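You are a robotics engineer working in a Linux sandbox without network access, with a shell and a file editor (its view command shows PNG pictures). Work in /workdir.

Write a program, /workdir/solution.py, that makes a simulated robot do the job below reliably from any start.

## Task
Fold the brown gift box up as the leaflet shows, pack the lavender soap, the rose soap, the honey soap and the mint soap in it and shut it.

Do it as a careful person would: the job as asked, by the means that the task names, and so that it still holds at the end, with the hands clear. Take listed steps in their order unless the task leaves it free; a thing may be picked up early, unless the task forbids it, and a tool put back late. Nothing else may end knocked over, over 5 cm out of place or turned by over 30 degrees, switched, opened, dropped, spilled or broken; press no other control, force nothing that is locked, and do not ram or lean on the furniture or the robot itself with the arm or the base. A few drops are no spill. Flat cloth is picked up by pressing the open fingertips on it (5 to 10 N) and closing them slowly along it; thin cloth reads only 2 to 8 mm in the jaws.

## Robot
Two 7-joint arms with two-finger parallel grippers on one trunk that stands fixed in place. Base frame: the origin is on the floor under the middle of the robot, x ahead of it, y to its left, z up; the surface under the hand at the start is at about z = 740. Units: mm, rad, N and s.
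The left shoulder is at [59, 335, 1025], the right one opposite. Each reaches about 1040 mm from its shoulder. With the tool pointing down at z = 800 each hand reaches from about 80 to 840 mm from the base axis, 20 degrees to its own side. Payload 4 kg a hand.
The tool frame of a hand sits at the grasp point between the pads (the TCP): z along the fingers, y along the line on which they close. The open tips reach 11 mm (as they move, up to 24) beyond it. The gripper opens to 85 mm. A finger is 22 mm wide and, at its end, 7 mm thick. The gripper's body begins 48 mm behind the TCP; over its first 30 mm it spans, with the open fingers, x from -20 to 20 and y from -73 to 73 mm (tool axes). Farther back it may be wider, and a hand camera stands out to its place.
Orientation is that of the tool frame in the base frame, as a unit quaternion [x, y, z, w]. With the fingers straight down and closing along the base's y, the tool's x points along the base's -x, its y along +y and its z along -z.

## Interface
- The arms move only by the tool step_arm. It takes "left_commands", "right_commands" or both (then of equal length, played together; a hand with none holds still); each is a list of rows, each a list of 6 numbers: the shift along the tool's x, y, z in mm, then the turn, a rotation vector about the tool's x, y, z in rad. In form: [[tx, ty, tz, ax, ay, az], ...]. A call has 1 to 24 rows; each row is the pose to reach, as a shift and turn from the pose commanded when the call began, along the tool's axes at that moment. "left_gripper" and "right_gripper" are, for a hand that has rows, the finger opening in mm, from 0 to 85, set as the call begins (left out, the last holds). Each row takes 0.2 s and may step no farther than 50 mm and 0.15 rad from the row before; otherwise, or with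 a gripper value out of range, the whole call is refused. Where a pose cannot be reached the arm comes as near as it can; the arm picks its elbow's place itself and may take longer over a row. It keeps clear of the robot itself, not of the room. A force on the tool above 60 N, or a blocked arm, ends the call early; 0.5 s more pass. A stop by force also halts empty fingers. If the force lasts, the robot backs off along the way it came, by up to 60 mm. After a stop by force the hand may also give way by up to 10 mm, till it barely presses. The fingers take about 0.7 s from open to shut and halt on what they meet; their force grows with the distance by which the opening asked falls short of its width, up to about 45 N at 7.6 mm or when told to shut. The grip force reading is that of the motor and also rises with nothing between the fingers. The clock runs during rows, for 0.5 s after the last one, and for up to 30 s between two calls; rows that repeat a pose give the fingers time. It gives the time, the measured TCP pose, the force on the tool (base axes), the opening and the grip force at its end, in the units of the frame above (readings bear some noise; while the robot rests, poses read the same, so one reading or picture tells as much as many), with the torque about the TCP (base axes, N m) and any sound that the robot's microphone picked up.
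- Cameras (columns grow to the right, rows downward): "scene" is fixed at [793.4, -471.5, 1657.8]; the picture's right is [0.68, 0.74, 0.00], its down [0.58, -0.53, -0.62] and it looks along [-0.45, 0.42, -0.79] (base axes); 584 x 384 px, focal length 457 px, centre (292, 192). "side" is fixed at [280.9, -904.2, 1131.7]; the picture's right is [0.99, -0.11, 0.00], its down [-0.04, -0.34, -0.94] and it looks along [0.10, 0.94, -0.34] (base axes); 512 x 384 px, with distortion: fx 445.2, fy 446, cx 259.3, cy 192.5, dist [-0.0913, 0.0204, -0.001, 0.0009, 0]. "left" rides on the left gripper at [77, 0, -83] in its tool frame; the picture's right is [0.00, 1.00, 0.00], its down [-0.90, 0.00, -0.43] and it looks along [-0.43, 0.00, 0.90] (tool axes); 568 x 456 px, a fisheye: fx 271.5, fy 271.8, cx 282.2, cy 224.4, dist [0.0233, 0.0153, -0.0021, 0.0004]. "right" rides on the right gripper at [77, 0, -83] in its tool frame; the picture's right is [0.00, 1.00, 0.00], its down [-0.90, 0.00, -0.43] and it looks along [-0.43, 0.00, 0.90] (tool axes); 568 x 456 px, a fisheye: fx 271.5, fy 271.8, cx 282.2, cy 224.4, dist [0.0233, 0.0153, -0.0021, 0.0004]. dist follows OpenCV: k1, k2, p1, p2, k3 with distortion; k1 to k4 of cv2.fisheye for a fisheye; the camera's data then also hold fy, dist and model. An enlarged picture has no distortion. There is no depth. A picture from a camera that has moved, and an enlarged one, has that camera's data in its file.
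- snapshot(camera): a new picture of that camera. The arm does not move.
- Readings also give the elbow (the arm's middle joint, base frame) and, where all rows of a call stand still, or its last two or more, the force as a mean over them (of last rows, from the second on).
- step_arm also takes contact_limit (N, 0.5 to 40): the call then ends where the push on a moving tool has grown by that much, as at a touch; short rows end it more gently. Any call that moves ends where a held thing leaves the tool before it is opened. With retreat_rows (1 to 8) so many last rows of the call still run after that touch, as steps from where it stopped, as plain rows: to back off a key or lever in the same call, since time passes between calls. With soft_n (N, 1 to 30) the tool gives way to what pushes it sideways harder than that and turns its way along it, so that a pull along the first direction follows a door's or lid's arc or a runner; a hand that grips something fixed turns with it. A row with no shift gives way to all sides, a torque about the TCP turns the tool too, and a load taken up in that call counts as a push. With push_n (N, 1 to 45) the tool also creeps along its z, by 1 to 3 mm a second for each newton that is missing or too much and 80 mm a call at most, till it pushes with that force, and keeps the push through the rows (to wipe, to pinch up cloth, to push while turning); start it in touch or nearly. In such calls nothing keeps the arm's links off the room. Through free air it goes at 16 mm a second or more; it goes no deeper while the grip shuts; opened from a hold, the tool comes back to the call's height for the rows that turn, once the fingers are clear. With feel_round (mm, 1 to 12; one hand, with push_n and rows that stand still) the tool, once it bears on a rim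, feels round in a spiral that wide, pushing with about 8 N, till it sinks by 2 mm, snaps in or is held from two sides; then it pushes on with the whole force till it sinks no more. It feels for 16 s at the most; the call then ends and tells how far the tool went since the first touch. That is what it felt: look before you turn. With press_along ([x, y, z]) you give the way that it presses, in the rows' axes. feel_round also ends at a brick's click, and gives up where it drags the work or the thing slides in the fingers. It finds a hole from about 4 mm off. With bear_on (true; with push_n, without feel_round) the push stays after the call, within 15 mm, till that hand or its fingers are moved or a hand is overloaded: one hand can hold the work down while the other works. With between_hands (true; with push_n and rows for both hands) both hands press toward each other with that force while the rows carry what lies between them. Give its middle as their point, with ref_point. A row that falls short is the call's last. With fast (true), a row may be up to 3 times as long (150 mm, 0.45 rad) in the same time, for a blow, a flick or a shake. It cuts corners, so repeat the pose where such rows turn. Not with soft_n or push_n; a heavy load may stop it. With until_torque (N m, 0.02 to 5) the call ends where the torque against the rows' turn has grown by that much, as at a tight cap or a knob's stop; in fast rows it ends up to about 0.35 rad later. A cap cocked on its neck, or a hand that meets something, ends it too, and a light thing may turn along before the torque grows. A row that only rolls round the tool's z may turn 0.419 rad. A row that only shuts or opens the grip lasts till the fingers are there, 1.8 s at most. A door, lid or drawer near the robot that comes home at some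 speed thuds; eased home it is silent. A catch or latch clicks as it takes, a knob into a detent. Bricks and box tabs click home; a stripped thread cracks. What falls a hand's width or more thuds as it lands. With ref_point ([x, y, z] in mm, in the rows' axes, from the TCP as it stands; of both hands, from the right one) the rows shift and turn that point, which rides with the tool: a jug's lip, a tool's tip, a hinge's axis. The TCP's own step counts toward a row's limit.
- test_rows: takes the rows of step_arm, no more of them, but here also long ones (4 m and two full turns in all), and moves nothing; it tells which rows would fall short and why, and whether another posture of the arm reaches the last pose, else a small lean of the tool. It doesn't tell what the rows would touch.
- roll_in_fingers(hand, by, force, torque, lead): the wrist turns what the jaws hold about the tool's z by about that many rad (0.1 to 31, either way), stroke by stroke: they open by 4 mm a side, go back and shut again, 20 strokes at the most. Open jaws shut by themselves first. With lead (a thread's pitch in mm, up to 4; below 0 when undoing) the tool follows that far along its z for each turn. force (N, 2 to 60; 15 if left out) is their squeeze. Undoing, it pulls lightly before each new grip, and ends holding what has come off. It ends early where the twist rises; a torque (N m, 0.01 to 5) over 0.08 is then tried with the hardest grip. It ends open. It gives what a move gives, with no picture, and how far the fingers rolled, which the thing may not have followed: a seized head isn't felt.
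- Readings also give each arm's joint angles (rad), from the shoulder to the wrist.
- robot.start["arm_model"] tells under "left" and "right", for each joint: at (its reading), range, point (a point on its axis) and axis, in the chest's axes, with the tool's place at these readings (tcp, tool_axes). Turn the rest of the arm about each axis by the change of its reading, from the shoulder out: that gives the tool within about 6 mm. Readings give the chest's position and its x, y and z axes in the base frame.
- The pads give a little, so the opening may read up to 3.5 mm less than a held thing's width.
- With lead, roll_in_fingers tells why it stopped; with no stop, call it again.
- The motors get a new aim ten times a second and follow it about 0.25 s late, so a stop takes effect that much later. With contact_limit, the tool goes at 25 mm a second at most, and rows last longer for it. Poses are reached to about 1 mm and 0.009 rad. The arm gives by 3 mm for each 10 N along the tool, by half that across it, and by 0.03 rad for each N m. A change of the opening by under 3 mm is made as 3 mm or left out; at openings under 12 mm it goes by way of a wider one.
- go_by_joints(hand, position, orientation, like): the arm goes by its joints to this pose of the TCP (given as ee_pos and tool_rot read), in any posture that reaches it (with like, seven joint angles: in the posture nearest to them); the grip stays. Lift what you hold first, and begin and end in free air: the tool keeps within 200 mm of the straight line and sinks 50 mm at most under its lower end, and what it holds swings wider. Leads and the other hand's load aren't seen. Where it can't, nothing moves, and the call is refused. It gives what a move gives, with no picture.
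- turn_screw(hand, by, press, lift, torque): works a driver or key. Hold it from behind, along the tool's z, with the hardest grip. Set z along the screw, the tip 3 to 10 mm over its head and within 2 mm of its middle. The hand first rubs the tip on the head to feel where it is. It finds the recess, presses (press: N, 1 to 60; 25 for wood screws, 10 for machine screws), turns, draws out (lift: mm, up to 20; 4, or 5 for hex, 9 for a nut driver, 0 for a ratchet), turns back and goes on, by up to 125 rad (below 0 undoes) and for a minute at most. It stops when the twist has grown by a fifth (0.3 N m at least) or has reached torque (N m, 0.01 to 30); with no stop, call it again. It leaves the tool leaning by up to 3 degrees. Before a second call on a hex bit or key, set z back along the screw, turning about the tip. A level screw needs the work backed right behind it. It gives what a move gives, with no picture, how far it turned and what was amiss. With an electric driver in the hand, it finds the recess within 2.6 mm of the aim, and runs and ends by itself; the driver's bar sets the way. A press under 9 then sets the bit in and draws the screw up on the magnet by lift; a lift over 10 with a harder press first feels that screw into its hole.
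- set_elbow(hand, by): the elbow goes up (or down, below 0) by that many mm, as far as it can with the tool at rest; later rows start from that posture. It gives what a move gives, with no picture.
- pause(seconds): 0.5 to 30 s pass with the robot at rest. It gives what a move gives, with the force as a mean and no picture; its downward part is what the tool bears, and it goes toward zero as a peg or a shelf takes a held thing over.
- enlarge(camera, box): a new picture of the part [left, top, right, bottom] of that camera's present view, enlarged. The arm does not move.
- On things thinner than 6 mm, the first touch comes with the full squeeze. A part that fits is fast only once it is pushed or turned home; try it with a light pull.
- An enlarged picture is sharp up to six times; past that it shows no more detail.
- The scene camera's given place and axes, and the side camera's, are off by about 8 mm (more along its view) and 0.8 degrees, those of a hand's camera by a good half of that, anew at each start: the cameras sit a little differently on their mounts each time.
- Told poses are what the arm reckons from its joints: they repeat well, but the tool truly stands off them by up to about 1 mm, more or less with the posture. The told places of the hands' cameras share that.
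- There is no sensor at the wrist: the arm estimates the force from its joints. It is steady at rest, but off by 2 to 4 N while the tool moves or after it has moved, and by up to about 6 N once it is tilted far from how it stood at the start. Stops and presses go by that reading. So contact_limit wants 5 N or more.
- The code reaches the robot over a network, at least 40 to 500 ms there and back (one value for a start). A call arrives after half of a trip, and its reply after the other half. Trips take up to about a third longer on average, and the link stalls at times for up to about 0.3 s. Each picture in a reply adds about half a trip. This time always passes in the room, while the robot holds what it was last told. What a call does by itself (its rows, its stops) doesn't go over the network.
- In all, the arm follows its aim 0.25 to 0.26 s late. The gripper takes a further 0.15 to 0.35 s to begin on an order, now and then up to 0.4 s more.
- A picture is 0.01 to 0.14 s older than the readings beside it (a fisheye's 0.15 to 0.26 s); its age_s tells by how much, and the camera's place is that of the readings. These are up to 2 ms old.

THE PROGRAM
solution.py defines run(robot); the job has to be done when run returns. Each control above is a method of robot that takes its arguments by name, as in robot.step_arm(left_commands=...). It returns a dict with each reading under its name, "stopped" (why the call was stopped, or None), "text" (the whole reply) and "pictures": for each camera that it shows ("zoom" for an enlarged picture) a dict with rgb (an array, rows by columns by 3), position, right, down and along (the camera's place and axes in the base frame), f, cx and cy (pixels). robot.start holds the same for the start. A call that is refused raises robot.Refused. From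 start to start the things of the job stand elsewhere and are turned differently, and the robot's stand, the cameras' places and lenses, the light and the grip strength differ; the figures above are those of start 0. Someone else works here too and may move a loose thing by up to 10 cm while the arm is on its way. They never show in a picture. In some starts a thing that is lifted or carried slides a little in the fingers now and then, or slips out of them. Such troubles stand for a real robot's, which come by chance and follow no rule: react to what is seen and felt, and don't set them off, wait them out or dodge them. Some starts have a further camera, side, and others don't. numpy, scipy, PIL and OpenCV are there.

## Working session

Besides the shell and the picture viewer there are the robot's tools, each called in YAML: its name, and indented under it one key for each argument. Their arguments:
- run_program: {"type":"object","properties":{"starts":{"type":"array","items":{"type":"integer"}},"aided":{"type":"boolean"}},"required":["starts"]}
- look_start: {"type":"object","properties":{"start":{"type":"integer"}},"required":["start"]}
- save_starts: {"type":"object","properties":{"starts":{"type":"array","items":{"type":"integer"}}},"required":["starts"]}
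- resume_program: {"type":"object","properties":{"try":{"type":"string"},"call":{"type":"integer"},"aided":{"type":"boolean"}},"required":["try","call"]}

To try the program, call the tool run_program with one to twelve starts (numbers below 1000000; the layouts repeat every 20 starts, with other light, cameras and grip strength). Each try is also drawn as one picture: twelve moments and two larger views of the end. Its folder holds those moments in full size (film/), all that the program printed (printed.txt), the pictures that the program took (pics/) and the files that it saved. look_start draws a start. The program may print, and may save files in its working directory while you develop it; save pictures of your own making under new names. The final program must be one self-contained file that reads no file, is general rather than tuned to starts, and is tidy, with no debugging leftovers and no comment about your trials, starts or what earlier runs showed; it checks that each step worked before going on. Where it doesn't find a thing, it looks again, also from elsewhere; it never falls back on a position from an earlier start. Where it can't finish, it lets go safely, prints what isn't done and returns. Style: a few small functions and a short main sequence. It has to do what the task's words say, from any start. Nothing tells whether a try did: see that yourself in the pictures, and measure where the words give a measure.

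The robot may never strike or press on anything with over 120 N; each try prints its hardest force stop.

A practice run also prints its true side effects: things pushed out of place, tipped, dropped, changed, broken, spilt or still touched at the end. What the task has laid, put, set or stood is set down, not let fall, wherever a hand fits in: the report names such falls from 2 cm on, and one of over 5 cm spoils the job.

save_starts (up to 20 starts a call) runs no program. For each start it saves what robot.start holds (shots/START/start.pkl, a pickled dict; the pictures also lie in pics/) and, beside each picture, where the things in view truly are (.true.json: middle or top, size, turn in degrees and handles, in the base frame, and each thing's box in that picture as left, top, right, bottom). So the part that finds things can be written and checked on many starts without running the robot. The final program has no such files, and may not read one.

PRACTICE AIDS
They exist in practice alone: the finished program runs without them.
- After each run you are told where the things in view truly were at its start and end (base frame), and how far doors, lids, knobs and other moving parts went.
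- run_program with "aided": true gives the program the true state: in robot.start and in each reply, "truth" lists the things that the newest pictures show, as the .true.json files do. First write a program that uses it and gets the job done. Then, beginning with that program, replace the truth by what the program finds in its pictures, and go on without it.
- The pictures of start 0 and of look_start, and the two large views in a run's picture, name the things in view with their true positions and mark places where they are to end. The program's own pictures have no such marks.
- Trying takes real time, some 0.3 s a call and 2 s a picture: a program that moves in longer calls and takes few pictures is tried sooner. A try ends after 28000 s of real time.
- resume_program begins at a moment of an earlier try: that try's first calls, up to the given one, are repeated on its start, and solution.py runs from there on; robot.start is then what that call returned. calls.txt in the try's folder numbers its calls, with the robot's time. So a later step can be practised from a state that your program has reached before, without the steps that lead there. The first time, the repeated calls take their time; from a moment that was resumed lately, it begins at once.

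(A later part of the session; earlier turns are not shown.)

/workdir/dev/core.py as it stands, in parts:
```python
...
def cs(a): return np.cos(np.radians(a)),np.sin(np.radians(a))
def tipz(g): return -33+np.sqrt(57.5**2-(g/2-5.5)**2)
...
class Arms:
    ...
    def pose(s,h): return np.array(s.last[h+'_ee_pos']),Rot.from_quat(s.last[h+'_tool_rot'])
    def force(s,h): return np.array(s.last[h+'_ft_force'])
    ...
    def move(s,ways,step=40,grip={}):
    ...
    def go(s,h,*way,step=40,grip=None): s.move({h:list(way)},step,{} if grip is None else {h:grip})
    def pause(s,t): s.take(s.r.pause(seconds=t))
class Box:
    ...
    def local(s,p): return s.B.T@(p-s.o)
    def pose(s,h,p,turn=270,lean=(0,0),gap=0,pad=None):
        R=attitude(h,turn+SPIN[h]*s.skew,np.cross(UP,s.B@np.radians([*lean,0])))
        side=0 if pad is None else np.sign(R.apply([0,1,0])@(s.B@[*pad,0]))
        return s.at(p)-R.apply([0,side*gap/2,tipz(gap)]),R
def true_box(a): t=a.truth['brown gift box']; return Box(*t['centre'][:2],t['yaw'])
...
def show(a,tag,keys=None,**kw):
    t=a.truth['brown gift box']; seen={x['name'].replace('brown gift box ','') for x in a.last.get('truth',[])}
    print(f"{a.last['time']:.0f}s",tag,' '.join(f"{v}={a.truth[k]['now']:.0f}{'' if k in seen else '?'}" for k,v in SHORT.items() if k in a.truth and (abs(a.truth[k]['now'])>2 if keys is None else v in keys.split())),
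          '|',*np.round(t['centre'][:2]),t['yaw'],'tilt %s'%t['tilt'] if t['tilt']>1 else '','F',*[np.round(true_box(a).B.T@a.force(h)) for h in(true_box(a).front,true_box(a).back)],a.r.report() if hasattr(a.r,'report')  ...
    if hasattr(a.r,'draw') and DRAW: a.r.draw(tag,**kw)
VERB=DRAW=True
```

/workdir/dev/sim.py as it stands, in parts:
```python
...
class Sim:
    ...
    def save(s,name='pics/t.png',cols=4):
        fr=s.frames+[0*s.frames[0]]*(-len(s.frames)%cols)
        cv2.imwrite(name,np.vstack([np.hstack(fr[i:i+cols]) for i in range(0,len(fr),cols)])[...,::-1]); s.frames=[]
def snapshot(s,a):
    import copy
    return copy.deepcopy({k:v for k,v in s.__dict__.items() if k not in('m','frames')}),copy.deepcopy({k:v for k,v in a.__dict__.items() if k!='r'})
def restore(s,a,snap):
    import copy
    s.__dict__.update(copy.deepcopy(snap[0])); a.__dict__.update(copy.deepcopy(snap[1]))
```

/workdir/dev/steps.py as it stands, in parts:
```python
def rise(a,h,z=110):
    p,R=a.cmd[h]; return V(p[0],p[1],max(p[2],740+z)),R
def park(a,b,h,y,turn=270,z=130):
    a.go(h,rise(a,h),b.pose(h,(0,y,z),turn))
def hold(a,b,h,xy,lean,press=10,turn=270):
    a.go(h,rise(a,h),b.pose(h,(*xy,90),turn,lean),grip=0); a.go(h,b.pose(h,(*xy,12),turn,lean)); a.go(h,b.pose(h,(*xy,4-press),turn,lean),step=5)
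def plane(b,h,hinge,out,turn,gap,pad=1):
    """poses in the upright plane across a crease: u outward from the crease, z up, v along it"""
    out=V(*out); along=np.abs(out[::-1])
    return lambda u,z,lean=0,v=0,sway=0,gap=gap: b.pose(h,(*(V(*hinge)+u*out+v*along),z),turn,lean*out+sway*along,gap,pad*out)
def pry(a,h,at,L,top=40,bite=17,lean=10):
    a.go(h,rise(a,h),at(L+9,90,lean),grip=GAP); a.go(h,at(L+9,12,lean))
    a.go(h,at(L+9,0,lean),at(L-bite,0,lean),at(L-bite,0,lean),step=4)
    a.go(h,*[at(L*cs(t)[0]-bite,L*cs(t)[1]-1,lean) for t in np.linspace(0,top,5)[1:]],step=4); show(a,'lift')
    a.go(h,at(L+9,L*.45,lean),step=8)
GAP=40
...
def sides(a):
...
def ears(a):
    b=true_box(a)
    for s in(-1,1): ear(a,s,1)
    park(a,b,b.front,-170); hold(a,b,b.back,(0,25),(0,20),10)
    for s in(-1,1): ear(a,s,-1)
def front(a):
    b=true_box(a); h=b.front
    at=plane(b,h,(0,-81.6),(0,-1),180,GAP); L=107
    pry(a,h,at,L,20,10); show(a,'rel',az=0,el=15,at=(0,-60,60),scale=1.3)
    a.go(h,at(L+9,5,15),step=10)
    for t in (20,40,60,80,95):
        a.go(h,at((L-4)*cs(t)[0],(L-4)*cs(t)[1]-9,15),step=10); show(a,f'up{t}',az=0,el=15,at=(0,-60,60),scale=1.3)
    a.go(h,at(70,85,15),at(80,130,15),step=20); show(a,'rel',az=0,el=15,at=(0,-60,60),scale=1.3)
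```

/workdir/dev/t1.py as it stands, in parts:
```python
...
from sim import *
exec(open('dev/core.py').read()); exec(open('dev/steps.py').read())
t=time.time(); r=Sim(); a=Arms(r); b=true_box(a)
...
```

View /workdir/pics/t.png

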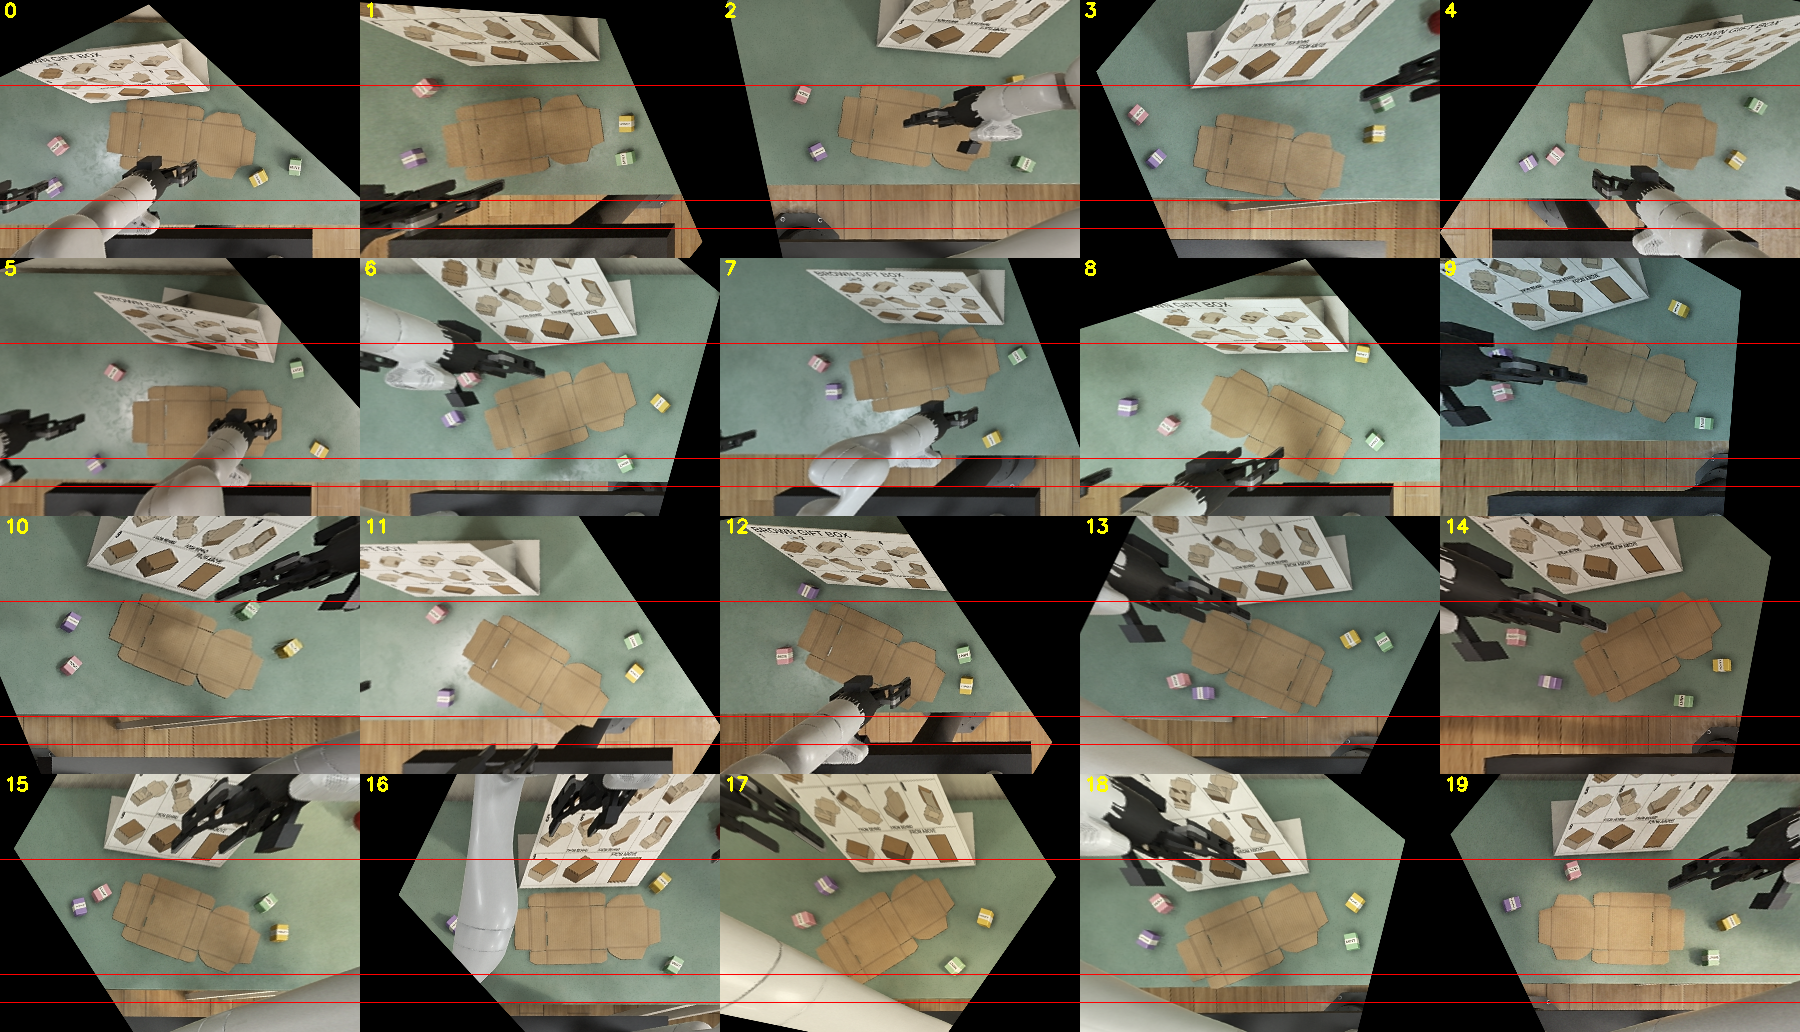

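```bash
cd /workdir
python3 - <<'E'
import re
s=open('dev/steps.py').read()
s=s[:s.index('def front(a)')]+'''def front(a):
    b=true_box(a); h=b.front; k=dict(az=0,el=15,at=(0,-60,60),scale=1.3)
    at=plane(b,h,(0,-81.6),(0,-1),180,GAP); L=107
    pry(a,h,at,L,45,13,release=False)
    a.go(h,*[at(r*cs(t)[0],r*cs(t)[1],10) for t,r in((55,90),(70,90),(85,90),(95,90))],step=10); show(a,'up',**k)
    a.go(h,at(20,100,10),at(50,130,10),step=20); show(a,'rel',**k)
    b=true_box(a); at=plane(b,h,(0,-81.6),(0,-1),180,30,-1)
    a.go(h,at(110,130),at(110,66),grip=30)
    a.go(h,at(60,72),at(30,88),at(5,92),step=12); show(a,'up',**k)
    a.go(h,at(-10,86),at(-22,76),step=8); show(a,'top',**k)
    a.go(h,at(-30,64),at(-30,54),step=5); show(a,'flat',**k)
    a.go(h,at(-28,38),step=5); show(a,'down',**k)
    a.go(h,at(-27,17),step=5); show(a,'down',**k)
    for g in(22,14,8):
        a.go(h,*[at(-3.4-g/2,14,gap=g)]*4,grip=g); show(a,f'pinch{g}',**k)
    a.go(h,*[at(-18,14)]*3,at(-18,110),grip=30); show(a,'rel',**k)
'''
s=s.replace("def pry(a,h,at,L,top=40,bite=17,lean=10):","def pry(a,h,at,L,top=40,bite=17,lean=10,release=True):").replace("    a.go(h,at(L+9,L*.45,lean),step=8)","    if release: a.go(h,at(L+9,L*.45,lean),step=8)")
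open('dev/steps.py','w').write(s)
E
cat > dev/t2.py <<'E'
import time,pickle
from sim import *
exec(open('dev/core.py').read()); exec(open('dev/steps.py').read())
r=Sim(); a=Arms(r); restore(r,a,pickle.load(open('dev/s2.pkl','rb')))
front(a); pickle.dump(snapshot(r,a),open('dev/s3.pkl','wb')); r.save()
E
python3 dev/t2.py | cut -c1-330
```

```text
133s lift Rs=78 Ls=78 Rfe=93 Lfe=93 Rbe=93 Lbe=92 top=3 | 519.0 70.0 172.8  F [ 0. -0. -0.] [ 0.  2. 37.] touch {'right:pad>base': 12, 'left:pad>table': 8, 'left:pad>inner wall': 8} clear 54 
136s up Rs=78 Ls=78 Rfe=93 Lfe=93 Rbe=93 Lbe=92 top=3 | 519.0 70.0 172.8  F [ 0. -0. -0.] [ 0.  2. 37.] touch {'right:pad>base': 11} clear 17 ('left:fol1', 'right:block')
138s rel Rs=78 Ls=78 Rfe=93 Lfe=93 Rbe=93 Lbe=92 top=3 | 519.0 70.0 172.8  F [-0.  0. -0.] [ 0.  2. 37.] touch {'right:pad>base': 10} clear 17 ('left:fol1', 'right:block')
142s up Rs=78 Ls=78 Rfe=93 Lfe=93 Rbe=93 Lbe=92 top=3 | 519.0 70.0 172.7  F [ 0. -0. -0.] [ 0.  2. 37.] touch {'right:pad>base': 10} clear 48 
144s top Rs=78 Ls=78 Rfe=93 Lfe=93 Rbe=93 Lbe=92 top=3 | 519.0 70.0 172.7  F [ 0. -0.  0.] [ 0.  1. 37.] touch {'right:pad>base': 10} clear 17 ('left:coup1', 'right:block')
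145s flat Rs=78 Ls=78 Rfe=93 Lfe=93 Rbe=93 Lbe=92 top=3 | 519.0 70.0 172.7  F [ 0. -0.  0.] [ 0.  1. 37.] touch {'right:pad>base': 10} clear 4 ('left:knuckle1', 'right:block')
147s down Rs=78 Ls=78 Rfe=93 Lfe=93 Rbe=93 Lbe=92 top=3 | 519.0 70.0 172.7  F [-0.  0.  0.] [ 0.  1. 37.] touch {'right:pad>base': 10} clear 3 ('left:knuckle1', 'right:block')
148s down Rs=78 Ls=78 Rfe=93 Lfe=93 Rbe=93 Lbe=92 top=3 | 519.0 70.0 172.7  F [-0.  0.  0.] [ 0.  1. 37.] touch {'right:pad>base': 10} clear 4 ('left:knuckle1', 'right:block')
150s pinch22 Rs=78 Ls=78 Rfe=93 Lfe=93 Rbe=93 Lbe=92 top=3 | 519.0 70.0 172.7  F [-0.  0.  0.] [ 0.  1. 37.] touch {'right:pad>base': 12} clear 19 ('left:knuckle1', 'right:block')
151s pinch14 Rs=78 Ls=78 Rfe=93 Lfe=93 Rbe=93 Lbe=92 top=3 | 519.0 70.0 172.7  F [ 0.  0. -0.] [ 0.  1. 37.] touch {'right:pad>base': 13} clear 26 ('left:knuckle1', 'right:block')
152s pinch8 Rs=78 Ls=78 Rfe=93 Lfe=93 Rbe=93 Lbe=92 top=3 | 519.0 70.0 172.7  F [0. 0. 0.] [ 0.  1. 37.] touch {'right:pad>base': 10} clear 26 ('left:knuckle1', 'right:block')
154s rel Rs=78 Ls=78 Rfe=93 Lfe=93 Rbe=93 Lbe=92 top=3 | 519.0 70.0 172.6  F [ 0.  0. -0.] [ 0.  1. 37.] touch {'right:pad>base': 10} clear 14 ('left:knuckle1', 'right:block')
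```

View /workdir/pics/t.png

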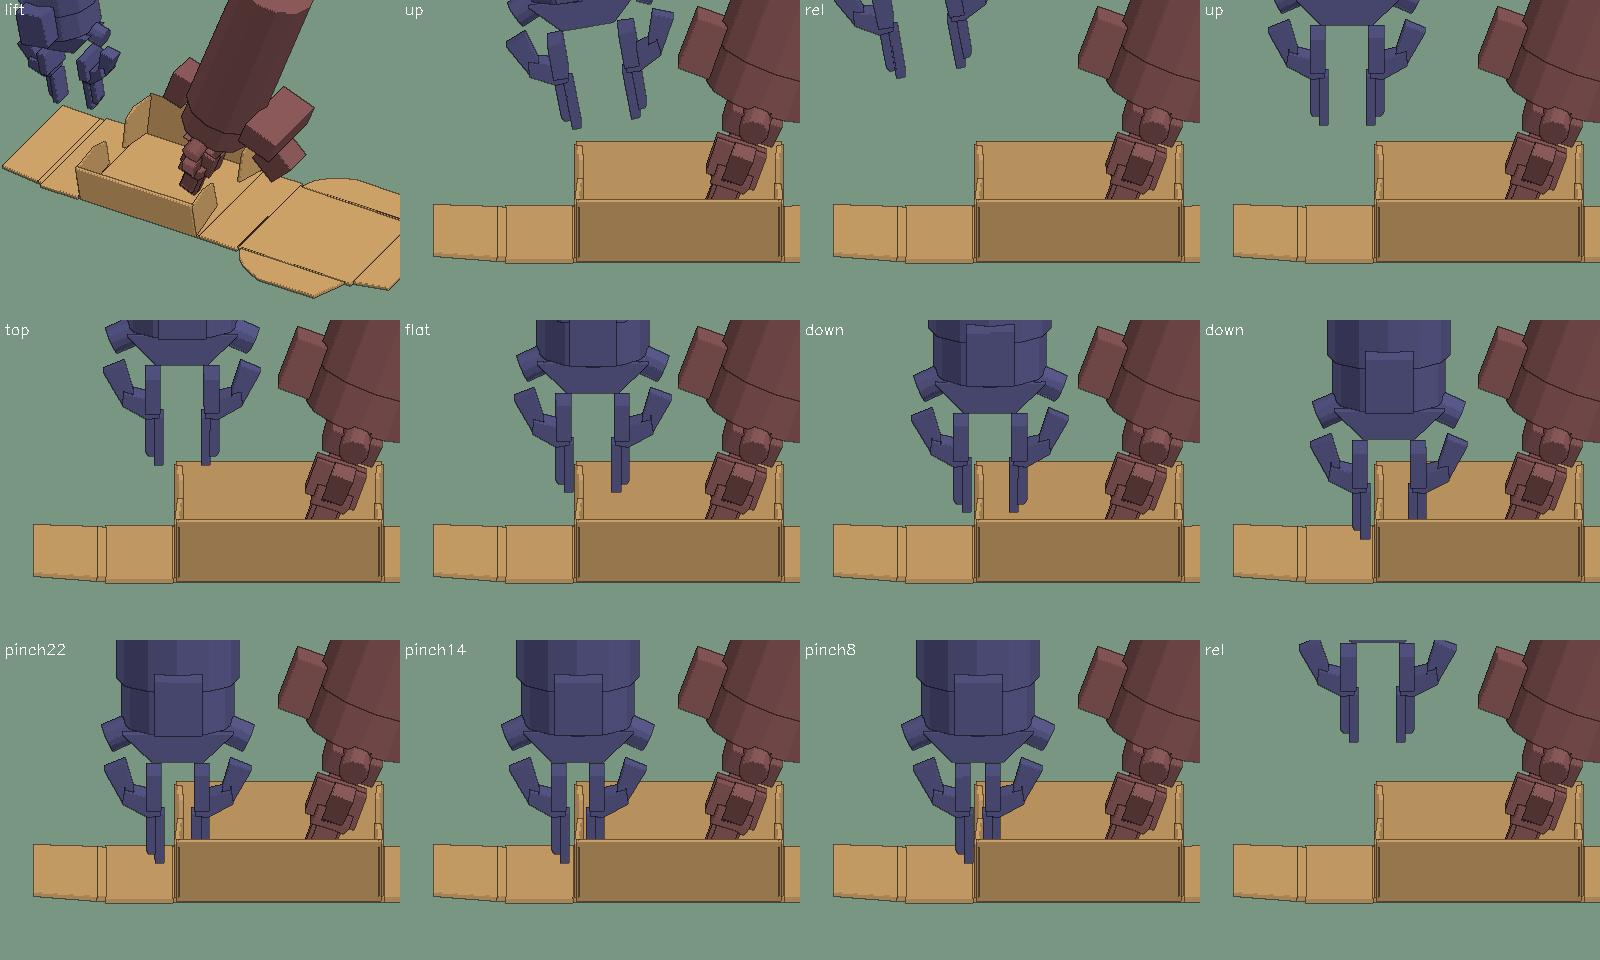

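```bash
cd /workdir; cat > dev/t2.py <<'E'
import time,pickle
from sim import *
exec(open('dev/core.py').read()); exec(open('dev/steps.py').read())
r=Sim(); a=Arms(r); restore(r,a,pickle.load(open('dev/s2.pkl','rb')))
b=true_box(a); h=b.front; k=dict(az=0,el=0,at=(0,-160,20),scale=3)
at=plane(b,h,(0,-81.6),(0,-1),180,GAP); L=107; lean=10; bite=13
a.go(h,rise(a,h),at(L+9,90,lean),grip=GAP); a.go(h,at(L+9,12,lean)); a.go(h,at(L+9,0,lean),step=4); show(a,'0','fw top in',**k)
for u in (0,-5,-10,-13):
    a.go(h,at(L+u,0,lean),step=4); show(a,str(u),'fw top in',**k)
for z in(3,8,15):
    a.go(h,at(L-13,z,lean),step=4); show(a,str(z),'fw top in',**k)
r.save()
E
python3 dev/t2.py | cut -c1-330
```

```text
127s 0 fw=0 top=-0 in=-0 | 519.0 72.0 172.8  F [-0.  0.  3.] [ 0. -1. 37.] touch {'right:pad>base': 12, 'left:pad>table': 3} clear 54 
128s 0 fw=0 top=-0 in=-0 | 519.0 72.0 172.8  F [ 0. -1.  3.] [ 0. -1. 37.] touch {'left:pad>table': 7, 'right:pad>base': 12} clear 99 
129s -5 fw=0 top=-0 in=-0 | 519.0 72.0 172.8  F [ 0. -6.  3.] [ 0. -0. 37.] touch {'left:pad>table': 4, 'right:pad>base': 11, 'left:pad>inner wall': 4} clear 99 
130s -10 fw=0 top=-0 in=-0 | 519.0 71.0 172.8  F [ -0. -12.   2.] [ 0.  0. 37.] touch {'left:pad>table': 3, 'right:pad>base': 10, 'left:pad>inner wall': 7} clear 99 
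131s -13 fw=0 top=-0 in=-0 | 519.0 70.0 172.8  F [ -0. -15.   2.] [ 0.  2. 37.] touch {'left:pad>table': 3, 'right:pad>base': 13, 'left:pad>inner wall': 8} clear 99 
132s 3 fw=1 top=1 in=0 | 519.0 70.0 172.8  F [  0. -14.   0.] [ 0.  2. 37.] touch {'left:pad>table': 2, 'right:pad>base': 11, 'left:pad>inner wall': 8} clear 99 
133s 8 fw=2 top=2 in=2 | 519.0 70.0 172.8  F [  0. -14.   1.] [ 0.  3. 37.] touch {'right:pad>base': 13, 'left:pad>inner wall': 7} clear 99 
134s 15 fw=4 top=4 in=4 | 519.0 69.0 172.8  F [  0. -12.   1.] [ 0.  3. 37.] touch {'right:pad>base': 10, 'left:pad>inner wall': 7} clear 99 
```

```bash
cd /workdir; cat > dev/t2.py <<'E'
import time,pickle
from sim import *
exec(open('dev/core.py').read()); exec(open('dev/steps.py').read())
r=Sim(); a=Arms(r); restore(r,a,pickle.load(open('dev/s2.pkl','rb')))
b=true_box(a); h=b.front; k=dict(az=0,el=0,at=(0,-140,50),scale=2.5)
at=plane(b,h,(0,-81.6),(0,-1),180,GAP); L=107; lean=10; bite=13
a.go(h,rise(a,h),at(L+9,90,lean),grip=GAP); a.go(h,at(L+9,12,lean)); a.go(h,at(L+9,0,lean),at(L-13,0,lean),step=4)
for t in(8,12,16,20,24,28,35,45):
    a.go(h,at(L*cs(t)[0]-bite,L*cs(t)[1]-1,lean),step=4); show(a,str(t),'fw top in',**k)
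r.save()
E
python3 dev/t2.py | cut -c1-200
```

```text
129s 8 fw=3 top=4 in=4 | 519.0 70.0 172.8  F [  0. -14.   1.] [ 0.  2. 37.] touch {'right:pad>base': 12, 'left:pad>table': 8, 'left:pad>inner wall': 9} clear 54 
130s 12 fw=5 top=7 in=6 | 519.0 69.0 172.8  F [  0. -13.   2.] [ 0.  3. 37.] touch {'right:pad>base': 10, 'left:pad>inner wall': 7} clear 99 
131s 16 fw=7 top=9 in=8 | 519.0 69.0 172.8  F [  0. -12.   2.] [ 0.  3. 37.] touch {'right:pad>base': 12, 'left:pad>inner wall': 8} clear 99 
132s 20 fw=9 top=11 in=10 | 519.0 69.0 172.8  F [  0. -11.   2.] [ 0.  3. 37.] touch {'right:pad>base': 10, 'left:pad>inner wall': 6} clear 99 
133s 24 fw=-0 top=3 in=-0 | 519.0 69.0 172.8  F [ 0. -0.  0.] [ 0.  3. 37.] touch {'right:pad>base': 12, 'left:pad>inner wall': 6} clear 99 
134s 28 fw=0 top=3 in=-0 | 519.0 69.0 172.8  F [ 0. -0. -0.] [ 0.  3. 37.] touch {'right:pad>base': 11} clear 95 
136s 35 fw=0 top=3 in=-0 | 519.0 69.0 172.8  F [ 0. -0. -0.] [ 0.  3. 37.] touch {'right:pad>base': 12} clear 88 
137s 45 fw=0 top=3 in=-0 | 519.0 69.0 172.8  F [ 0. -0. -0.] [ 0.  3. 37.] touch {'right:pad>base': 10} clear 79 
```

```bash
cd /workdir; cat >> dev/steps.py <<'E'
def slide(a,b,goal,press=3):
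    spots={b.front:(0,-60),b.back:(0,200)}
    on=lambda c,z: {h:[c.pose(h,(*p,z))] for h,p in spots.items()}
    a.move(on(b,90),grip={h:0 for h in spots}); show(a,'above'); a.move(on(b,10)); a.move(on(b,3-press),step=4); show(a,'press')
    a.move(on(goal,3-press),step=8); show(a,'slid'); a.move(on(goal,90),step=20)
E
cat > dev/r1.py <<'E'
def run(robot):
    a=Arms(robot); b=true_box(a)
    slide(a,b,Box(430,110,180))
    for h in SPIN: print(h,a.last[h+'_joint angles'])
    sides(a); ears(a)
    for h in SPIN: print(h,a.last[h+'_joint angles'])
E
cat dev/core.py dev/steps.py dev/r1.py > solution.py
```

```text
(no output)
```

run_program:
  starts: [0]
  aided: true

```text
start 0: the program crashed; ended at 8 s after 3 calls; force stops 0; side effects: none; picture: runs/014_start0/film.png
truly, at the start (base frame, mm): brown gift box middle [520.0, 71.0, 741.0], turned 173.0 degrees; lavender soap middle [348.0, 447.0, 749.0], turned -146.0 degrees; brown gift box inside top [520.0, 69.0, 743.0], turned 173.0 degrees; rose soap middle [494.0, 432.0, 749.0], turned -138.0 degrees; honey soap middle [382.0, -273.0, 749.0], turned -62.0 degrees; mint soap middle [422.0, -401.0, 749.0], turned 173.0 degrees; brown gift box lid middle [496.0, -137.0, 741.0], turned to 0.0 degrees (shut 90.0, open 0.0); brown gift box left lid wing middle [586.0, -151.0, 741.0], turned to 0.0 degrees (shut 90.0, open 0.0); brown gift box back wall middle [507.0, -35.0, 741.0], turned to -0.0 degrees (shut 90.0, open 0.0); brown gift box left back ear middle [609.0, -47.0, 741.0], turned to 0.0 degrees (shut 90.0, open 0.0); brown gift box lid flap middle [484.0, -233.0, 741.0], turned to 0.0 degrees (shut 90.0, open 0.0); brown gift box right lid wing middle [404.0, -129.0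, 741.0], turned to 0.0 degrees (shut 90.0, open 0.0); brown gift box inner wall middle [539.0, 235.0, 741.0], turned to 0.0 degrees (shut 90.0, open 0.0); brown gift box wall top middle [535.0, 206.0, 741.0], turned to -0.0 degrees (shut 90.0, open 0.0); brown gift box right back ear middle [406.0, -23.0, 741.0], turned to 0.0 degrees (shut 90.0, open 0.0); brown gift box front wall middle [532.0, 178.0, 741.0], turned to -0.0 degrees (shut 90.0, open 0.0)
truly, at the end (base frame, mm): brown gift box middle [520.0, 71.0, 741.0], turned 173.0 degrees; lavender soap middle [348.0, 447.0, 749.0], turned -146.0 degrees; brown gift box inside top [520.0, 69.0, 743.0], turned 173.0 degrees; rose soap middle [494.0, 432.0, 749.0], turned -138.0 degrees; honey soap middle [382.0, -273.0, 749.0], turned -62.0 degrees; mint soap middle [422.0, -401.0, 749.0], turned 173.0 degrees; brown gift box lid middle [496.0, -137.0, 741.0], turned to 0.0 degrees (shut 90.0, open 0.0); brown gift box front wall middle [532.0, 178.0, 741.0], turned to -0.0 degrees (shut 90.0, open 0.0); brown gift box wall top middle [535.0, 206.0, 741.0], turned to -0.0 degrees (shut 90.0, open 0.0); brown gift box right lid wing middle [404.0, -129.0, 741.0], turned to 0.0 degrees (shut 90.0, open 0.0); brown gift box back wall middle [507.0, -35.0, 741.0], turned to -0.0 degrees (shut 90.0, open 0.0); brown gift box left lid wing middle [586.0, -151.0, 741.0], turned to 0.0 degrees (shut 90.0, open 0.0); brown gift box inner wall middle [539.0, 235.0, 741.0], turned to 0.0 degrees (shut 90.0, open 0.0); brown gift box lid flap middle [484.0, -233.0, 741.0], turned to 0.0 degrees (shut 90.0, open 0.0); brown gift box left front ear middle [633.0, 166.0, 741.0], turned to -0.0 degrees (shut 90.0, open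 0.0); brown gift box right front ear middle [431.0, 190.0, 741.0], turned to -0.0 degrees (shut 90.0, open 0.0)
truly, parts that move: brown gift box lid turns from 90 (shut) to 0 (open) degrees: 0 at the start, 0 to 0 on the way, 0 at the end; brown gift box left lid wing turns from 90 (shut) to 0 (open) degrees: 0 at the start, 0 to 0 on the way, 0 at the end; brown gift box back wall turns from 90 (shut) to 0 (open) degrees: -0 at the start, -0 to -0 on the way, -0 at the end; brown gift box left back ear turns from 90 (shut) to 0 (open) degrees: 0 at the start, 0 to 0 on the way, 0 at the end; brown gift box lid flap turns from 90 (shut) to 0 (open) degrees: 0 at the start, 0 to 0 on the way, 0 at the end; brown gift box right lid wing turns from 90 (shut) to 0 (open) degrees: 0 at the start, 0 to 0 on the way, 0 at the end; brown gift box inner wall turns from 90 (shut) to 0 (open) degrees: 0 at the start, 0 to 0 on the way, 0 at the end; brown gift box wall top turns from 90 (shut) to 0 (open) degrees: -0 at the start, -0 to -0 on the way, -0 at the end
Traceback (most recent call last):
  File "solution.py", line 136, in run
    slide(a,b,Box(430,110,180))
    ~~~~~^^^^^^^^^^^^^^^^^^^^^^
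  File "solution.py", line 132, in slide
    a.move(on(b,90),grip={h:0 for h in spots}); show(a,'above'); a.move(on(b,10)); a.move(on(b,3-press),step=4); show(a,'press')
                                                ~~~~^^^^^^^^^^^
  File "solution.py", line 61, in show
    '|',*np.round(t['centre'][:2]),t['yaw'],'tilt %s'%t['tilt'] if t['tilt']>1 else '','F',*[np.round(true_box(a).B.T@a.force(h)) for h in(true_box(a).front,true_box(a).back)],a.r.report() if hasattr(a.r,'report') and VERB else '',flush=True)
                                                                                                                                                                                ~~~~~~~~~~^^
Refused: no such method
```

```bash
cd /workdir; sed -i "s/hasattr(a.r,'report')/type(a.r).__name__=='Sim'/; s/hasattr(a.r,'draw')/type(a.r).__name__=='Sim'/" dev/core.py; cat dev/core.py dev/steps.py dev/r1.py > solution.py
```

```text
(no output)
```

run_program:
  starts: [0]
  aided: true

```text
start 0: the program ran to its end; ended at 140 s after 64 calls; force stops 0; side effects: gift box is still touched; picture: runs/015_start0/film.png
truly, at the start (base frame, mm): brown gift box middle [520.0, 71.0, 741.0], turned 173.0 degrees; lavender soap middle [348.0, 447.0, 749.0], turned -146.0 degrees; brown gift box inside top [520.0, 69.0, 743.0], turned 173.0 degrees; rose soap middle [494.0, 432.0, 749.0], turned -138.0 degrees; honey soap middle [382.0, -273.0, 749.0], turned -62.0 degrees; mint soap middle [422.0, -401.0, 749.0], turned 173.0 degrees; brown gift box lid middle [496.0, -137.0, 741.0], turned to 0.0 degrees (shut 90.0, open 0.0); brown gift box left lid wing middle [586.0, -151.0, 741.0], turned to 0.0 degrees (shut 90.0, open 0.0); brown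 gift box back wall middle [507.0, -35.0, 741.0], turned to -0.0 degrees (shut 90.0, open 0.0); brown gift box left back ear middle [609.0, -47.0, 741.0], turned to 0.0 degrees (shut 90.0, open 0.0); brown gift box lid flap middle [484.0, -233.0, 741.0], turned to 0.0 degrees (shut 90.0, open 0.0); brown gift box right lid wing middle [404.0, -129.0, 741.0], turned to 0.0 degrees (shut 90.0, open 0.0); brown gift box inner wall middle [539.0, 235.0, 741.0], turned to 0.0 degrees (shut 90.0, open 0.0); brown gift box wall top middle [535.0, 206.0, 741.0], turned to -0.0 degrees (shut 90.0, open 0.0); brown gift box right back ear middle [406.0, -23.0, 741.0], turned to 0.0 degrees (shut 90.0, open 0.0); brown gift box front wall middle [532.0, 178.0, 741.0], turned to -0.0 degrees (shut 90.0, open 0.0)
truly, at the end (base frame, mm): brown gift box middle [458.0, 104.0, 741.0], turned 176.0 degrees; lavender soap middle [348.0, 447.0, 749.0], turned -146.0 degrees; brown gift box inside top [458.0, 102.0, 743.0], turned 176.0 degrees; rose soap middle [494.0, 432.0, 749.0], turned -138.0 degrees; honey soap middle [382.0, -273.0, 749.0], turned -62.0 degrees; mint soap middle [422.0, -401.0, 749.0], turned 173.0 degrees; brown gift box left back ear middle [510.0, 22.0, 774.0], turned to 89.7 degrees (shut 90.0, open 0.0); brown gift box right back ear middle [397.0, 30.0, 774.0], turned to 90.9 degrees (shut 90.0, open 0.0); brown gift box back wall middle [452.0, -3.0, 741.0], turned to 0.0 degrees (shut 90.0, open 0.0); brown gift box left side middle [542.0, 99.0, 766.0], turned to 72.5 degrees (shut 90.0, open 0.0); brown gift box right side middle [374.0, 109.0, 766.0], turned to 73.0 degrees (shut 90.0, open 0.0); brown gift box right front ear middle [407.0, 185.0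, 774.0], turned to 89.8 degrees (shut 90.0, open 0.0); brown gift box left front ear middle [519.0, 179.0, 775.0], turned to 89.5 degrees (shut 90.0, open 0.0); brown gift box front wall middle [465.0, 211.0, 742.0], turned to 0.0 degrees (shut 90.0, open 0.0); brown gift box wall top middle [467.0, 240.0, 742.0], turned to -0.0 degrees (shut 90.0, open 0.0); brown gift box inner wall middle [468.0, 268.0, 742.0], turned to -0.0 degrees (shut 90.0, open 0.0)
truly, parts that move: brown gift box lid turns from 90 (shut) to 0 (open) degrees: 0 at the start, 0 to 0 on the way, -0 at the end; brown gift box left lid wing turns from 90 (shut) to 0 (open) degrees: 0 at the start, 0 to 0 on the way, 0 at the end; brown gift box back wall turns from 90 (shut) to 0 (open) degrees: -0 at the start, -0 to -0 on the way, 0 at the end; brown gift box left back ear turns from 90 (shut) to 0 (open) degrees: 0 at the start, 0 to 167.7 on the way, 89.7 at the end; brown gift box lid flap turns from 90 (shut) to 0 (open) degrees: 0 at the start, 0 to 0 on the way, 0 at the end; brown gift box right lid wing turns from 90 (shut) to 0 (open) degrees: 0 at the start, 0 to 0 on the way, 0 at the end; brown gift box inner wall turns from 90 (shut) to 0 (open) degrees: 0 at the start, 0 to 0 on the way, -0 at the end; brown gift box wall top turns from 90 (shut) to 0 (open) degrees: -0 at the start, -0 to -0 on the way, -0 at the end
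8s above  | 520.0 71.0 173.0  F [ 1. -2.  3.] [-0. -1. -0.] 
10s press  | 520.0 71.0 173.0  F [ 3. -1.  7.] [ 2. -0.  7.] 
14s slid  | 455.0 103.0 177.0  F [-3.  1.  7.] [-2. -4.  6.] 
left [0.761, 0.506, 0.492, 1.948, -0.333, 0.766, -1.649]
right [0.972, 0.588, 0.585, 1.829, -0.419, 0.846, -1.752]
31s lift Rs=37 | 463.0 103.0 177.0  F [-2. -2. 28.] [8. 1. 3.] 
39s over Rs=134 | 463.0 103.0 177.0  F [-2. -2. 28.] [ 3. -2. -0.] 
50s done Rs=79 | 463.0 103.0 177.0  F [-2. -2. 28.] [-2. -1. -2.] 
62s lift Rs=79 Ls=43 | 457.0 102.0 176.0  F [ 3. -3. 30.] [-8.  0.  3.] 
69s over Rs=79 Ls=132 | 457.0 102.0 176.0  F [ 3. -3. 30.] [-3. -2.  2.] 
80s done Rs=79 Ls=79 | 457.0 102.0 176.0  F [ 3. -2. 29.] [-1. -2. -0.] 
89s swept Rs=79 Ls=81 Lbe=131 | 457.0 102.0 176.0  F [ 3. -3. 30.] [ 1. -0. -1.] 
91s pinch Rs=79 Ls=89 Lbe=168 | 457.0 102.0 176.0  F [ 3. -3. 30.] [ 1. -3.  0.] 
93s ear Rs=79 Ls=73 Lbe=90 | 457.0 102.0 176.0  F [ 3. -3. 30.] [-0.  0. -2.] 
103s swept Rs=80 Ls=73 Rbe=131 Lbe=90 | 458.0 102.0 176.0  F [ 3. -2. 30.] [-2. -1. -0.] 
105s pinch Rs=89 Ls=73 Rbe=167 Lbe=90 | 458.0 102.0 176.0  F [ 3. -2. 30.] [ 0. -1. -3.] 
107s ear Rs=73 Ls=73 Rbe=92 Lbe=90 | 458.0 102.0 176.0  F [ 3. -2. 30.] [ 0. -1. -0.] 
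122s swept Rs=73 Ls=81 Lfe=134 Rbe=91 Lbe=90 | 457.0 103.0 176.0  F [ 3. -2.  1.] [ 4.  3. 21.] 
124s pinch Rs=73 Ls=89 Lfe=169 Rbe=91 Lbe=90 | 458.0 103.0 176.0  F [ 1. -1.  3.] [ 4.  3. 21.] 
127s ear Rs=73 Ls=72 Lfe=90 Rbe=91 Lbe=90 | 458.0 103.0 176.0  F [-0. -1.  2.] [ 4.  3. 21.] 
136s swept Rs=81 Ls=72 Rfe=132 Lfe=90 Rbe=91 Lbe=90 | 458.0 104.0 176.0  F [-0. -1.  4.] [ 3.  2. 21.] 
138s pinch Rs=89 Ls=72 Rfe=168 Lfe=90 Rbe=91 Lbe=90 | 458.0 104.0 176.0  F [ 0. -1.  3.] [ 3.  2. 21.] 
139s ear Rs=73 Ls=72 Rfe=92 Lfe=90 Rbe=91 Lbe=90 | 458.0 104.0 176.0  F [-0.  0.  2.] [ 3.  2. 21.] 
left [0.557, 0.367, 0.443, 2.152, -0.391, 0.682, -1.335]
right [0.661, 0.808, 0.023, 1.716, -0.658, 0.461, -1.712]
```

```bash
cd /workdir
python3 - <<'E'
s=open('dev/steps.py').read()
i=s.index('def front(a)'); j=s.index('def slide')
s=s[:i]+'''def front_up(a):
    b=true_box(a); h=b.front; k=dict(az=0,el=15,at=(0,-60,60),scale=1.3)
    at=plane(b,h,(0,-81.6),(0,-1),180,GAP); L=107
    pry(a,h,at,L,45,13,release=False)
    a.go(h,*[at(r*cs(t)[0],r*cs(t)[1],10) for t,r in((55,90),(70,90),(85,90),(95,90))],step=10); show(a,'up',**k)
    a.go(h,at(20,100,10),at(50,130,10),step=20); show(a,'rel',**k)
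def front_over(a):
    b=true_box(a); h=b.front; k=dict(az=0,el=15,at=(0,-60,60),scale=1.3)
    at=plane(b,h,(0,-81.6),(0,-1),180,30,-1)
    a.go(h,at(110,130),at(110,66),grip=30)
    a.go(h,at(60,72),at(30,88),at(5,92),step=12); show(a,'up',**k)
    a.go(h,at(-10,86),at(-22,76),step=8); show(a,'top',**k)
    a.go(h,at(-30,64),at(-30,54),step=5); show(a,'flat',**k)
    a.go(h,at(-28,38),step=5); show(a,'down',**k)
    a.go(h,at(-27,17),step=5); show(a,'down',**k)
    for g in(22,14,8):
        a.go(h,*[at(-3.4-g/2,14,gap=g)]*4,grip=g); show(a,f'pinch{g} {a.last[h+"_finger_gap"]:.1f}',**k)
    a.go(h,*[at(-18,14)]*3,at(-18,110),grip=30); show(a,'rel',**k)
'''+s[j:]
open('dev/steps.py','w').write(s)
E
cat > dev/r1.py <<'E'
def run(robot):
    a=Arms(robot); a.pause(.5); b=true_box(a)
    park(a,b,b.front,-170,180); hold(a,b,b.back,(0,38),(0,35),12,180); show(a,'held')
    for i in range(3):
        front_up(a)
        if a.truth['front wall']['now']>30: break
    front_over(a)
E
cat dev/core.py dev/steps.py dev/r1.py > solution.py
```

```text
(no output)
```

resume_program:
  try: "015_start0"
  call: 64
  aided: true

```text
start 0: the program ran to its end; ended at 216 s after 33 calls; force stops 0; side effects: gift box is still touched; picture: runs/016_start0/film.png
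truly, at the start (base frame, mm): brown gift box middle [520.0, 71.0, 741.0], turned 173.0 degrees; lavender soap middle [348.0, 447.0, 749.0], turned -146.0 degrees; brown gift box inside top [520.0, 69.0, 743.0], turned 173.0 degrees; rose soap middle [494.0, 432.0, 749.0], turned -138.0 degrees; honey soap middle [382.0, -273.0, 749.0], turned -62.0 degrees; mint soap middle [422.0, -401.0, 749.0], turned 173.0 degrees; brown gift box lid middle [496.0, -137.0, 741.0], turned to 0.0 degrees (shut 90.0, open 0.0); brown gift box left lid wing middle [586.0, -151.0, 741.0], turned to 0.0 degrees (shut 90.0, open 0.0); brown gift box back wall middle [507.0, -35.0, 741.0], turned to -0.0 degrees (shut 90.0, open 0.0); brown gift box left back ear middle [609.0, -47.0, 741.0], turned to 0.0 degrees (shut 90.0, open 0.0); brown gift box lid flap middle [484.0, -233.0, 741.0], turned to 0.0 degrees (shut 90.0, open 0.0); brown gift box right lid wing middle [404.0, -129.0, 741.0], turned to 0.0 degrees (shut 90.0, open 0.0); brown gift box inner wall middle [539.0, 235.0, 741.0], turned to 0.0 degrees (shut 90.0, open 0.0); brown gift box wall top middle [535.0, 206.0, 741.0], turned to -0.0 degrees (shut 90.0, open 0.0); brown gift box right back ear middle [406.0, -23.0, 741.0], turned to 0.0 degrees (shut 90.0, open 0.0); brown gift box front wall middle [532.0, 178.0, 741.0], turned to -0.0 degrees (shut 90.0, open 0.0)
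truly, at the end (base frame, mm): brown gift box middle [461.0, 106.0, 741.0], turned 177.0 degrees; lavender soap middle [348.0, 447.0, 749.0], turned -146.0 degrees; brown gift box inside top [461.0, 104.0, 743.0], turned 177.0 degrees; rose soap middle [494.0, 432.0, 749.0], turned -138.0 degrees; honey soap middle [382.0, -273.0, 749.0], turned -62.0 degrees; mint soap middle [422.0, -401.0, 749.0], turned 173.0 degrees; brown gift box back wall middle [457.0, -1.0, 741.0], turned to 0.0 degrees (shut 90.0, open 0.0); brown gift box right back ear middle [401.0, 31.0, 774.0], turned to 90.9 degrees (shut 90.0, open 0.0); brown gift box left back ear middle [515.0, 25.0, 774.0], turned to 89.7 degrees (shut 90.0, open 0.0); brown gift box right side middle [378.0, 110.0, 766.0], turned to 73.0 degrees (shut 90.0, open 0.0); brown gift box left side middle [546.0, 102.0, 766.0], turned to 72.5 degrees (shut 90.0, open 0.0); brown gift box right front ear middle [409.0, 187.0, 774.0], turned to 89.8 degrees (shut 90.0, open 0.0); brown gift box left front ear middle [521.0, 182.0, 775.0], turned to 89.5 degrees (shut 90.0, open 0.0); brown gift box front wall middle [466.0, 213.0, 742.0], turned to 0.0 degrees (shut 90.0, open 0.0); brown gift box wall top middle [468.0, 242.0, 742.0], turned to 0.0 degrees (shut 90.0, open 0.0); brown gift box inner wall middle [469.0, 270.0, 746.0], turned to 9.5 degrees (shut 90.0, open 0.0)
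truly, parts that move: brown gift box lid turns from 90 (shut) to 0 (open) degrees: 0 at the start, 0 to 0 on the way, -0 at the end; brown gift box left lid wing turns from 90 (shut) to 0 (open) degrees: 0 at the start, 0 to 0 on the way, 0 at the end; brown gift box back wall turns from 90 (shut) to 0 (open) degrees: -0 at the start, -0 to -0 on the way, 0 at the end; brown gift box left back ear turns from 90 (shut) to 0 (open) degrees: 0 at the start, 0 to 167.7 on the way, 89.7 at the end; brown gift box lid flap turns from 90 (shut) to 0 (open) degrees: 0 at the start, 0 to 0 on the way, 0 at the end; brown gift box right lid wing turns from 90 (shut) to 0 (open) degrees: 0 at the start, 0 to 0 on the way, 0 at the end; brown gift box inner wall turns from 90 (shut) to 0 (open) degrees: 0 at the start, 0 to 9.5 on the way, 9.5 at the end; brown gift box wall top turns from 90 (shut) to 0 (open) degrees: -0 at the start, -0 to -0 on the way, 0 at the end
152s held Rs=73 Ls=72 Rfe=90 Lfe=90 Rbe=91 Lbe=90 | 458.0 103.0 177.0  F [-1. -1.  1.] [ 7.  7. 47.] 
163s lift Rs=73 Ls=72 Rfe=90 Lfe=90 Rbe=91 Lbe=90 | 459.0 104.0 177.0  F [ 0. -1.  2.] [ 7.  5. 47.] 
166s up Rs=73 Ls=72 Rfe=90 Lfe=90 Rbe=91 Lbe=90 | 459.0 105.0 177.0  F [-1. -0.  2.] [ 6.  5. 47.] 
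167s rel Rs=73 Ls=72 Rfe=90 Lfe=90 Rbe=91 Lbe=90 | 460.0 105.0 177.0  F [ 1. -1.  2.] [ 6.  5. 47.] 
178s lift Rs=73 Ls=72 Rfe=90 Lfe=90 Rbe=91 Lbe=90 | 460.0 105.0 177.0  F [-0. -1.  1.] [ 5.  3. 46.] 
181s up Rs=73 Ls=72 Rfe=90 Lfe=90 Rbe=91 Lbe=90 | 460.0 106.0 177.0  F [0. 0. 3.] [ 5.  3. 46.] 
183s rel Rs=73 Ls=72 Rfe=90 Lfe=90 Rbe=91 Lbe=90 | 460.0 106.0 177.0  F [-2. -1.  2.] [ 5.  3. 46.] 
194s lift Rs=73 Ls=72 Rfe=90 Lfe=90 Rbe=91 Lbe=90 in=10 | 461.0 105.0 177.0  F [-1.  0. -1.] [ 4.  3. 46.] 
197s up Rs=73 Ls=72 Rfe=90 Lfe=90 Rbe=91 Lbe=90 in=10 | 461.0 105.0 177.0  F [2. 1. 3.] [ 4.  3. 46.] 
198s rel Rs=73 Ls=72 Rfe=90 Lfe=90 Rbe=91 Lbe=90 in=10? | 461.0 105.0 177.0  F [-2. -0.  2.] [ 4.  3. 46.] 
203s up Rs=73 Ls=72 Rfe=90 Lfe=90 Rbe=91 Lbe=90 in=10 | 461.0 106.0 177.0  F [ 0. -1.  3.] [ 3.  2. 45.] 
204s top Rs=73 Ls=72 Rfe=90 Lfe=90 Rbe=91 Lbe=90 in=10 | 461.0 106.0 177.0  F [ 0. -1.  2.] [ 3.  2. 45.] 
206s flat Rs=73 Ls=72 Rfe=90 Lfe=90 Rbe=91 Lbe=90 in=10 | 461.0 106.0 177.0  F [-1. -3.  3.] [ 3.  2. 45.] 
207s down Rs=73 Ls=72 Rfe=90 Lfe=90 Rbe=91 Lbe=90 in=10 | 461.0 106.0 177.0  F [-0. -1.  3.] [ 3.  2. 46.] 
209s down Rs=73 Ls=72 Rfe=90 Lfe=90 Rbe=91 Lbe=90 in=10 | 461.0 106.0 177.0  F [ 1. -1.  2.] [ 3.  2. 46.] 
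210s pinch22 22.0 Rs=73 Ls=72 Rfe=90 Lfe=90 Rbe=91 Lbe=90 in=10 | 461.0 106.0 177.0  F [ 1. -2.  2.] [ 3.  2. 45.] 
212s pinch14 14.0 Rs=73 Ls=72 Rfe=90 Lfe=90 Rbe=91 Lbe=90 in=10 | 461.0 106.0 177.0  F [ 0. -2.  2.] [ 3.  2. 45.] 
214s pinch8 8.1 Rs=73 Ls=72 Rfe=90 Lfe=90 Rbe=91 Lbe=90 in=10 | 461.0 106.0 177.0  F [ 0. -2.  3.] [ 3.  2. 45.] 
216s rel Rs=73 Ls=72 Rfe=90 Lfe=90 Rbe=91 Lbe=90 in=10 | 461.0 106.0 177.0  F [ 0. -1.  1.] [ 3.  2. 45.]
```

```bash
cd /workdir; sed -n '60,74p' runs/016_start0/calls.txt | cut -c1-150; head -3 runs/016_start0/calls.txt | cut -c1-200
cat > dev/r1.py <<'E'
def run(robot):
    a=Arms(robot); a.pause(.5); b=true_box(a)
    park(a,b,b.front,-170,180); hold(a,b,b.back,(0,38),(0,35),9,180)
    h=b.front
    def tell(tag):
        p,R=a.pose(h); q=true_box(a).local(p+R.apply([0,0,tipz(GAP)])); f=b.B.T@a.force(h)
        print(tag,*[a.truth[k]['now'] for k in('front wall','wall top','inner wall')],'tip',np.round(q[1:]-[20,0],1),'F',np.round(f[1:]),flush=True)
    for bite,lean in((13,10),(18,0)):
        b=true_box(a); at=plane(b,h,(0,-81.6),(0,-1),180,GAP); L=107
        a.go(h,at(L+9,40,lean),grip=GAP); a.go(h,at(L+9,12,lean)); a.go(h,at(L+9,-.5,lean),step=4); tell('down')
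        a.go(h,at(L-bite,-.5,lean),step=4); tell('in')
        for z in(3,7,12,18,25,32,40):
            a.go(h,at(np.sqrt(L*L-z*z)-bite,z,lean),step=4); tell(z)
        a.go(h,at(L+9,40,lean)); tell('out')
E
cat dev/core.py dev/steps.py dev/r1.py > solution.py
```

```text
60 133.6 s step_arm
61 135.8 s step_arm
62 137.6 s step_arm
63 139.2 s step_arm
64 140.3 s step_arm
65 141.4 s pause
66 145.4 s step_arm
67 149.5 s step_arm
68 150.5 s step_arm
69 151.9 s step_arm
70 153.3 s step_arm
71 154.5 s step_arm
72 157.2 s step_arm
73 163.2 s step_arm
74 165.8 s step_arm
1 5.4 s step_arm
2 8.2 s step_arm
3 9.3 s step_arm
```

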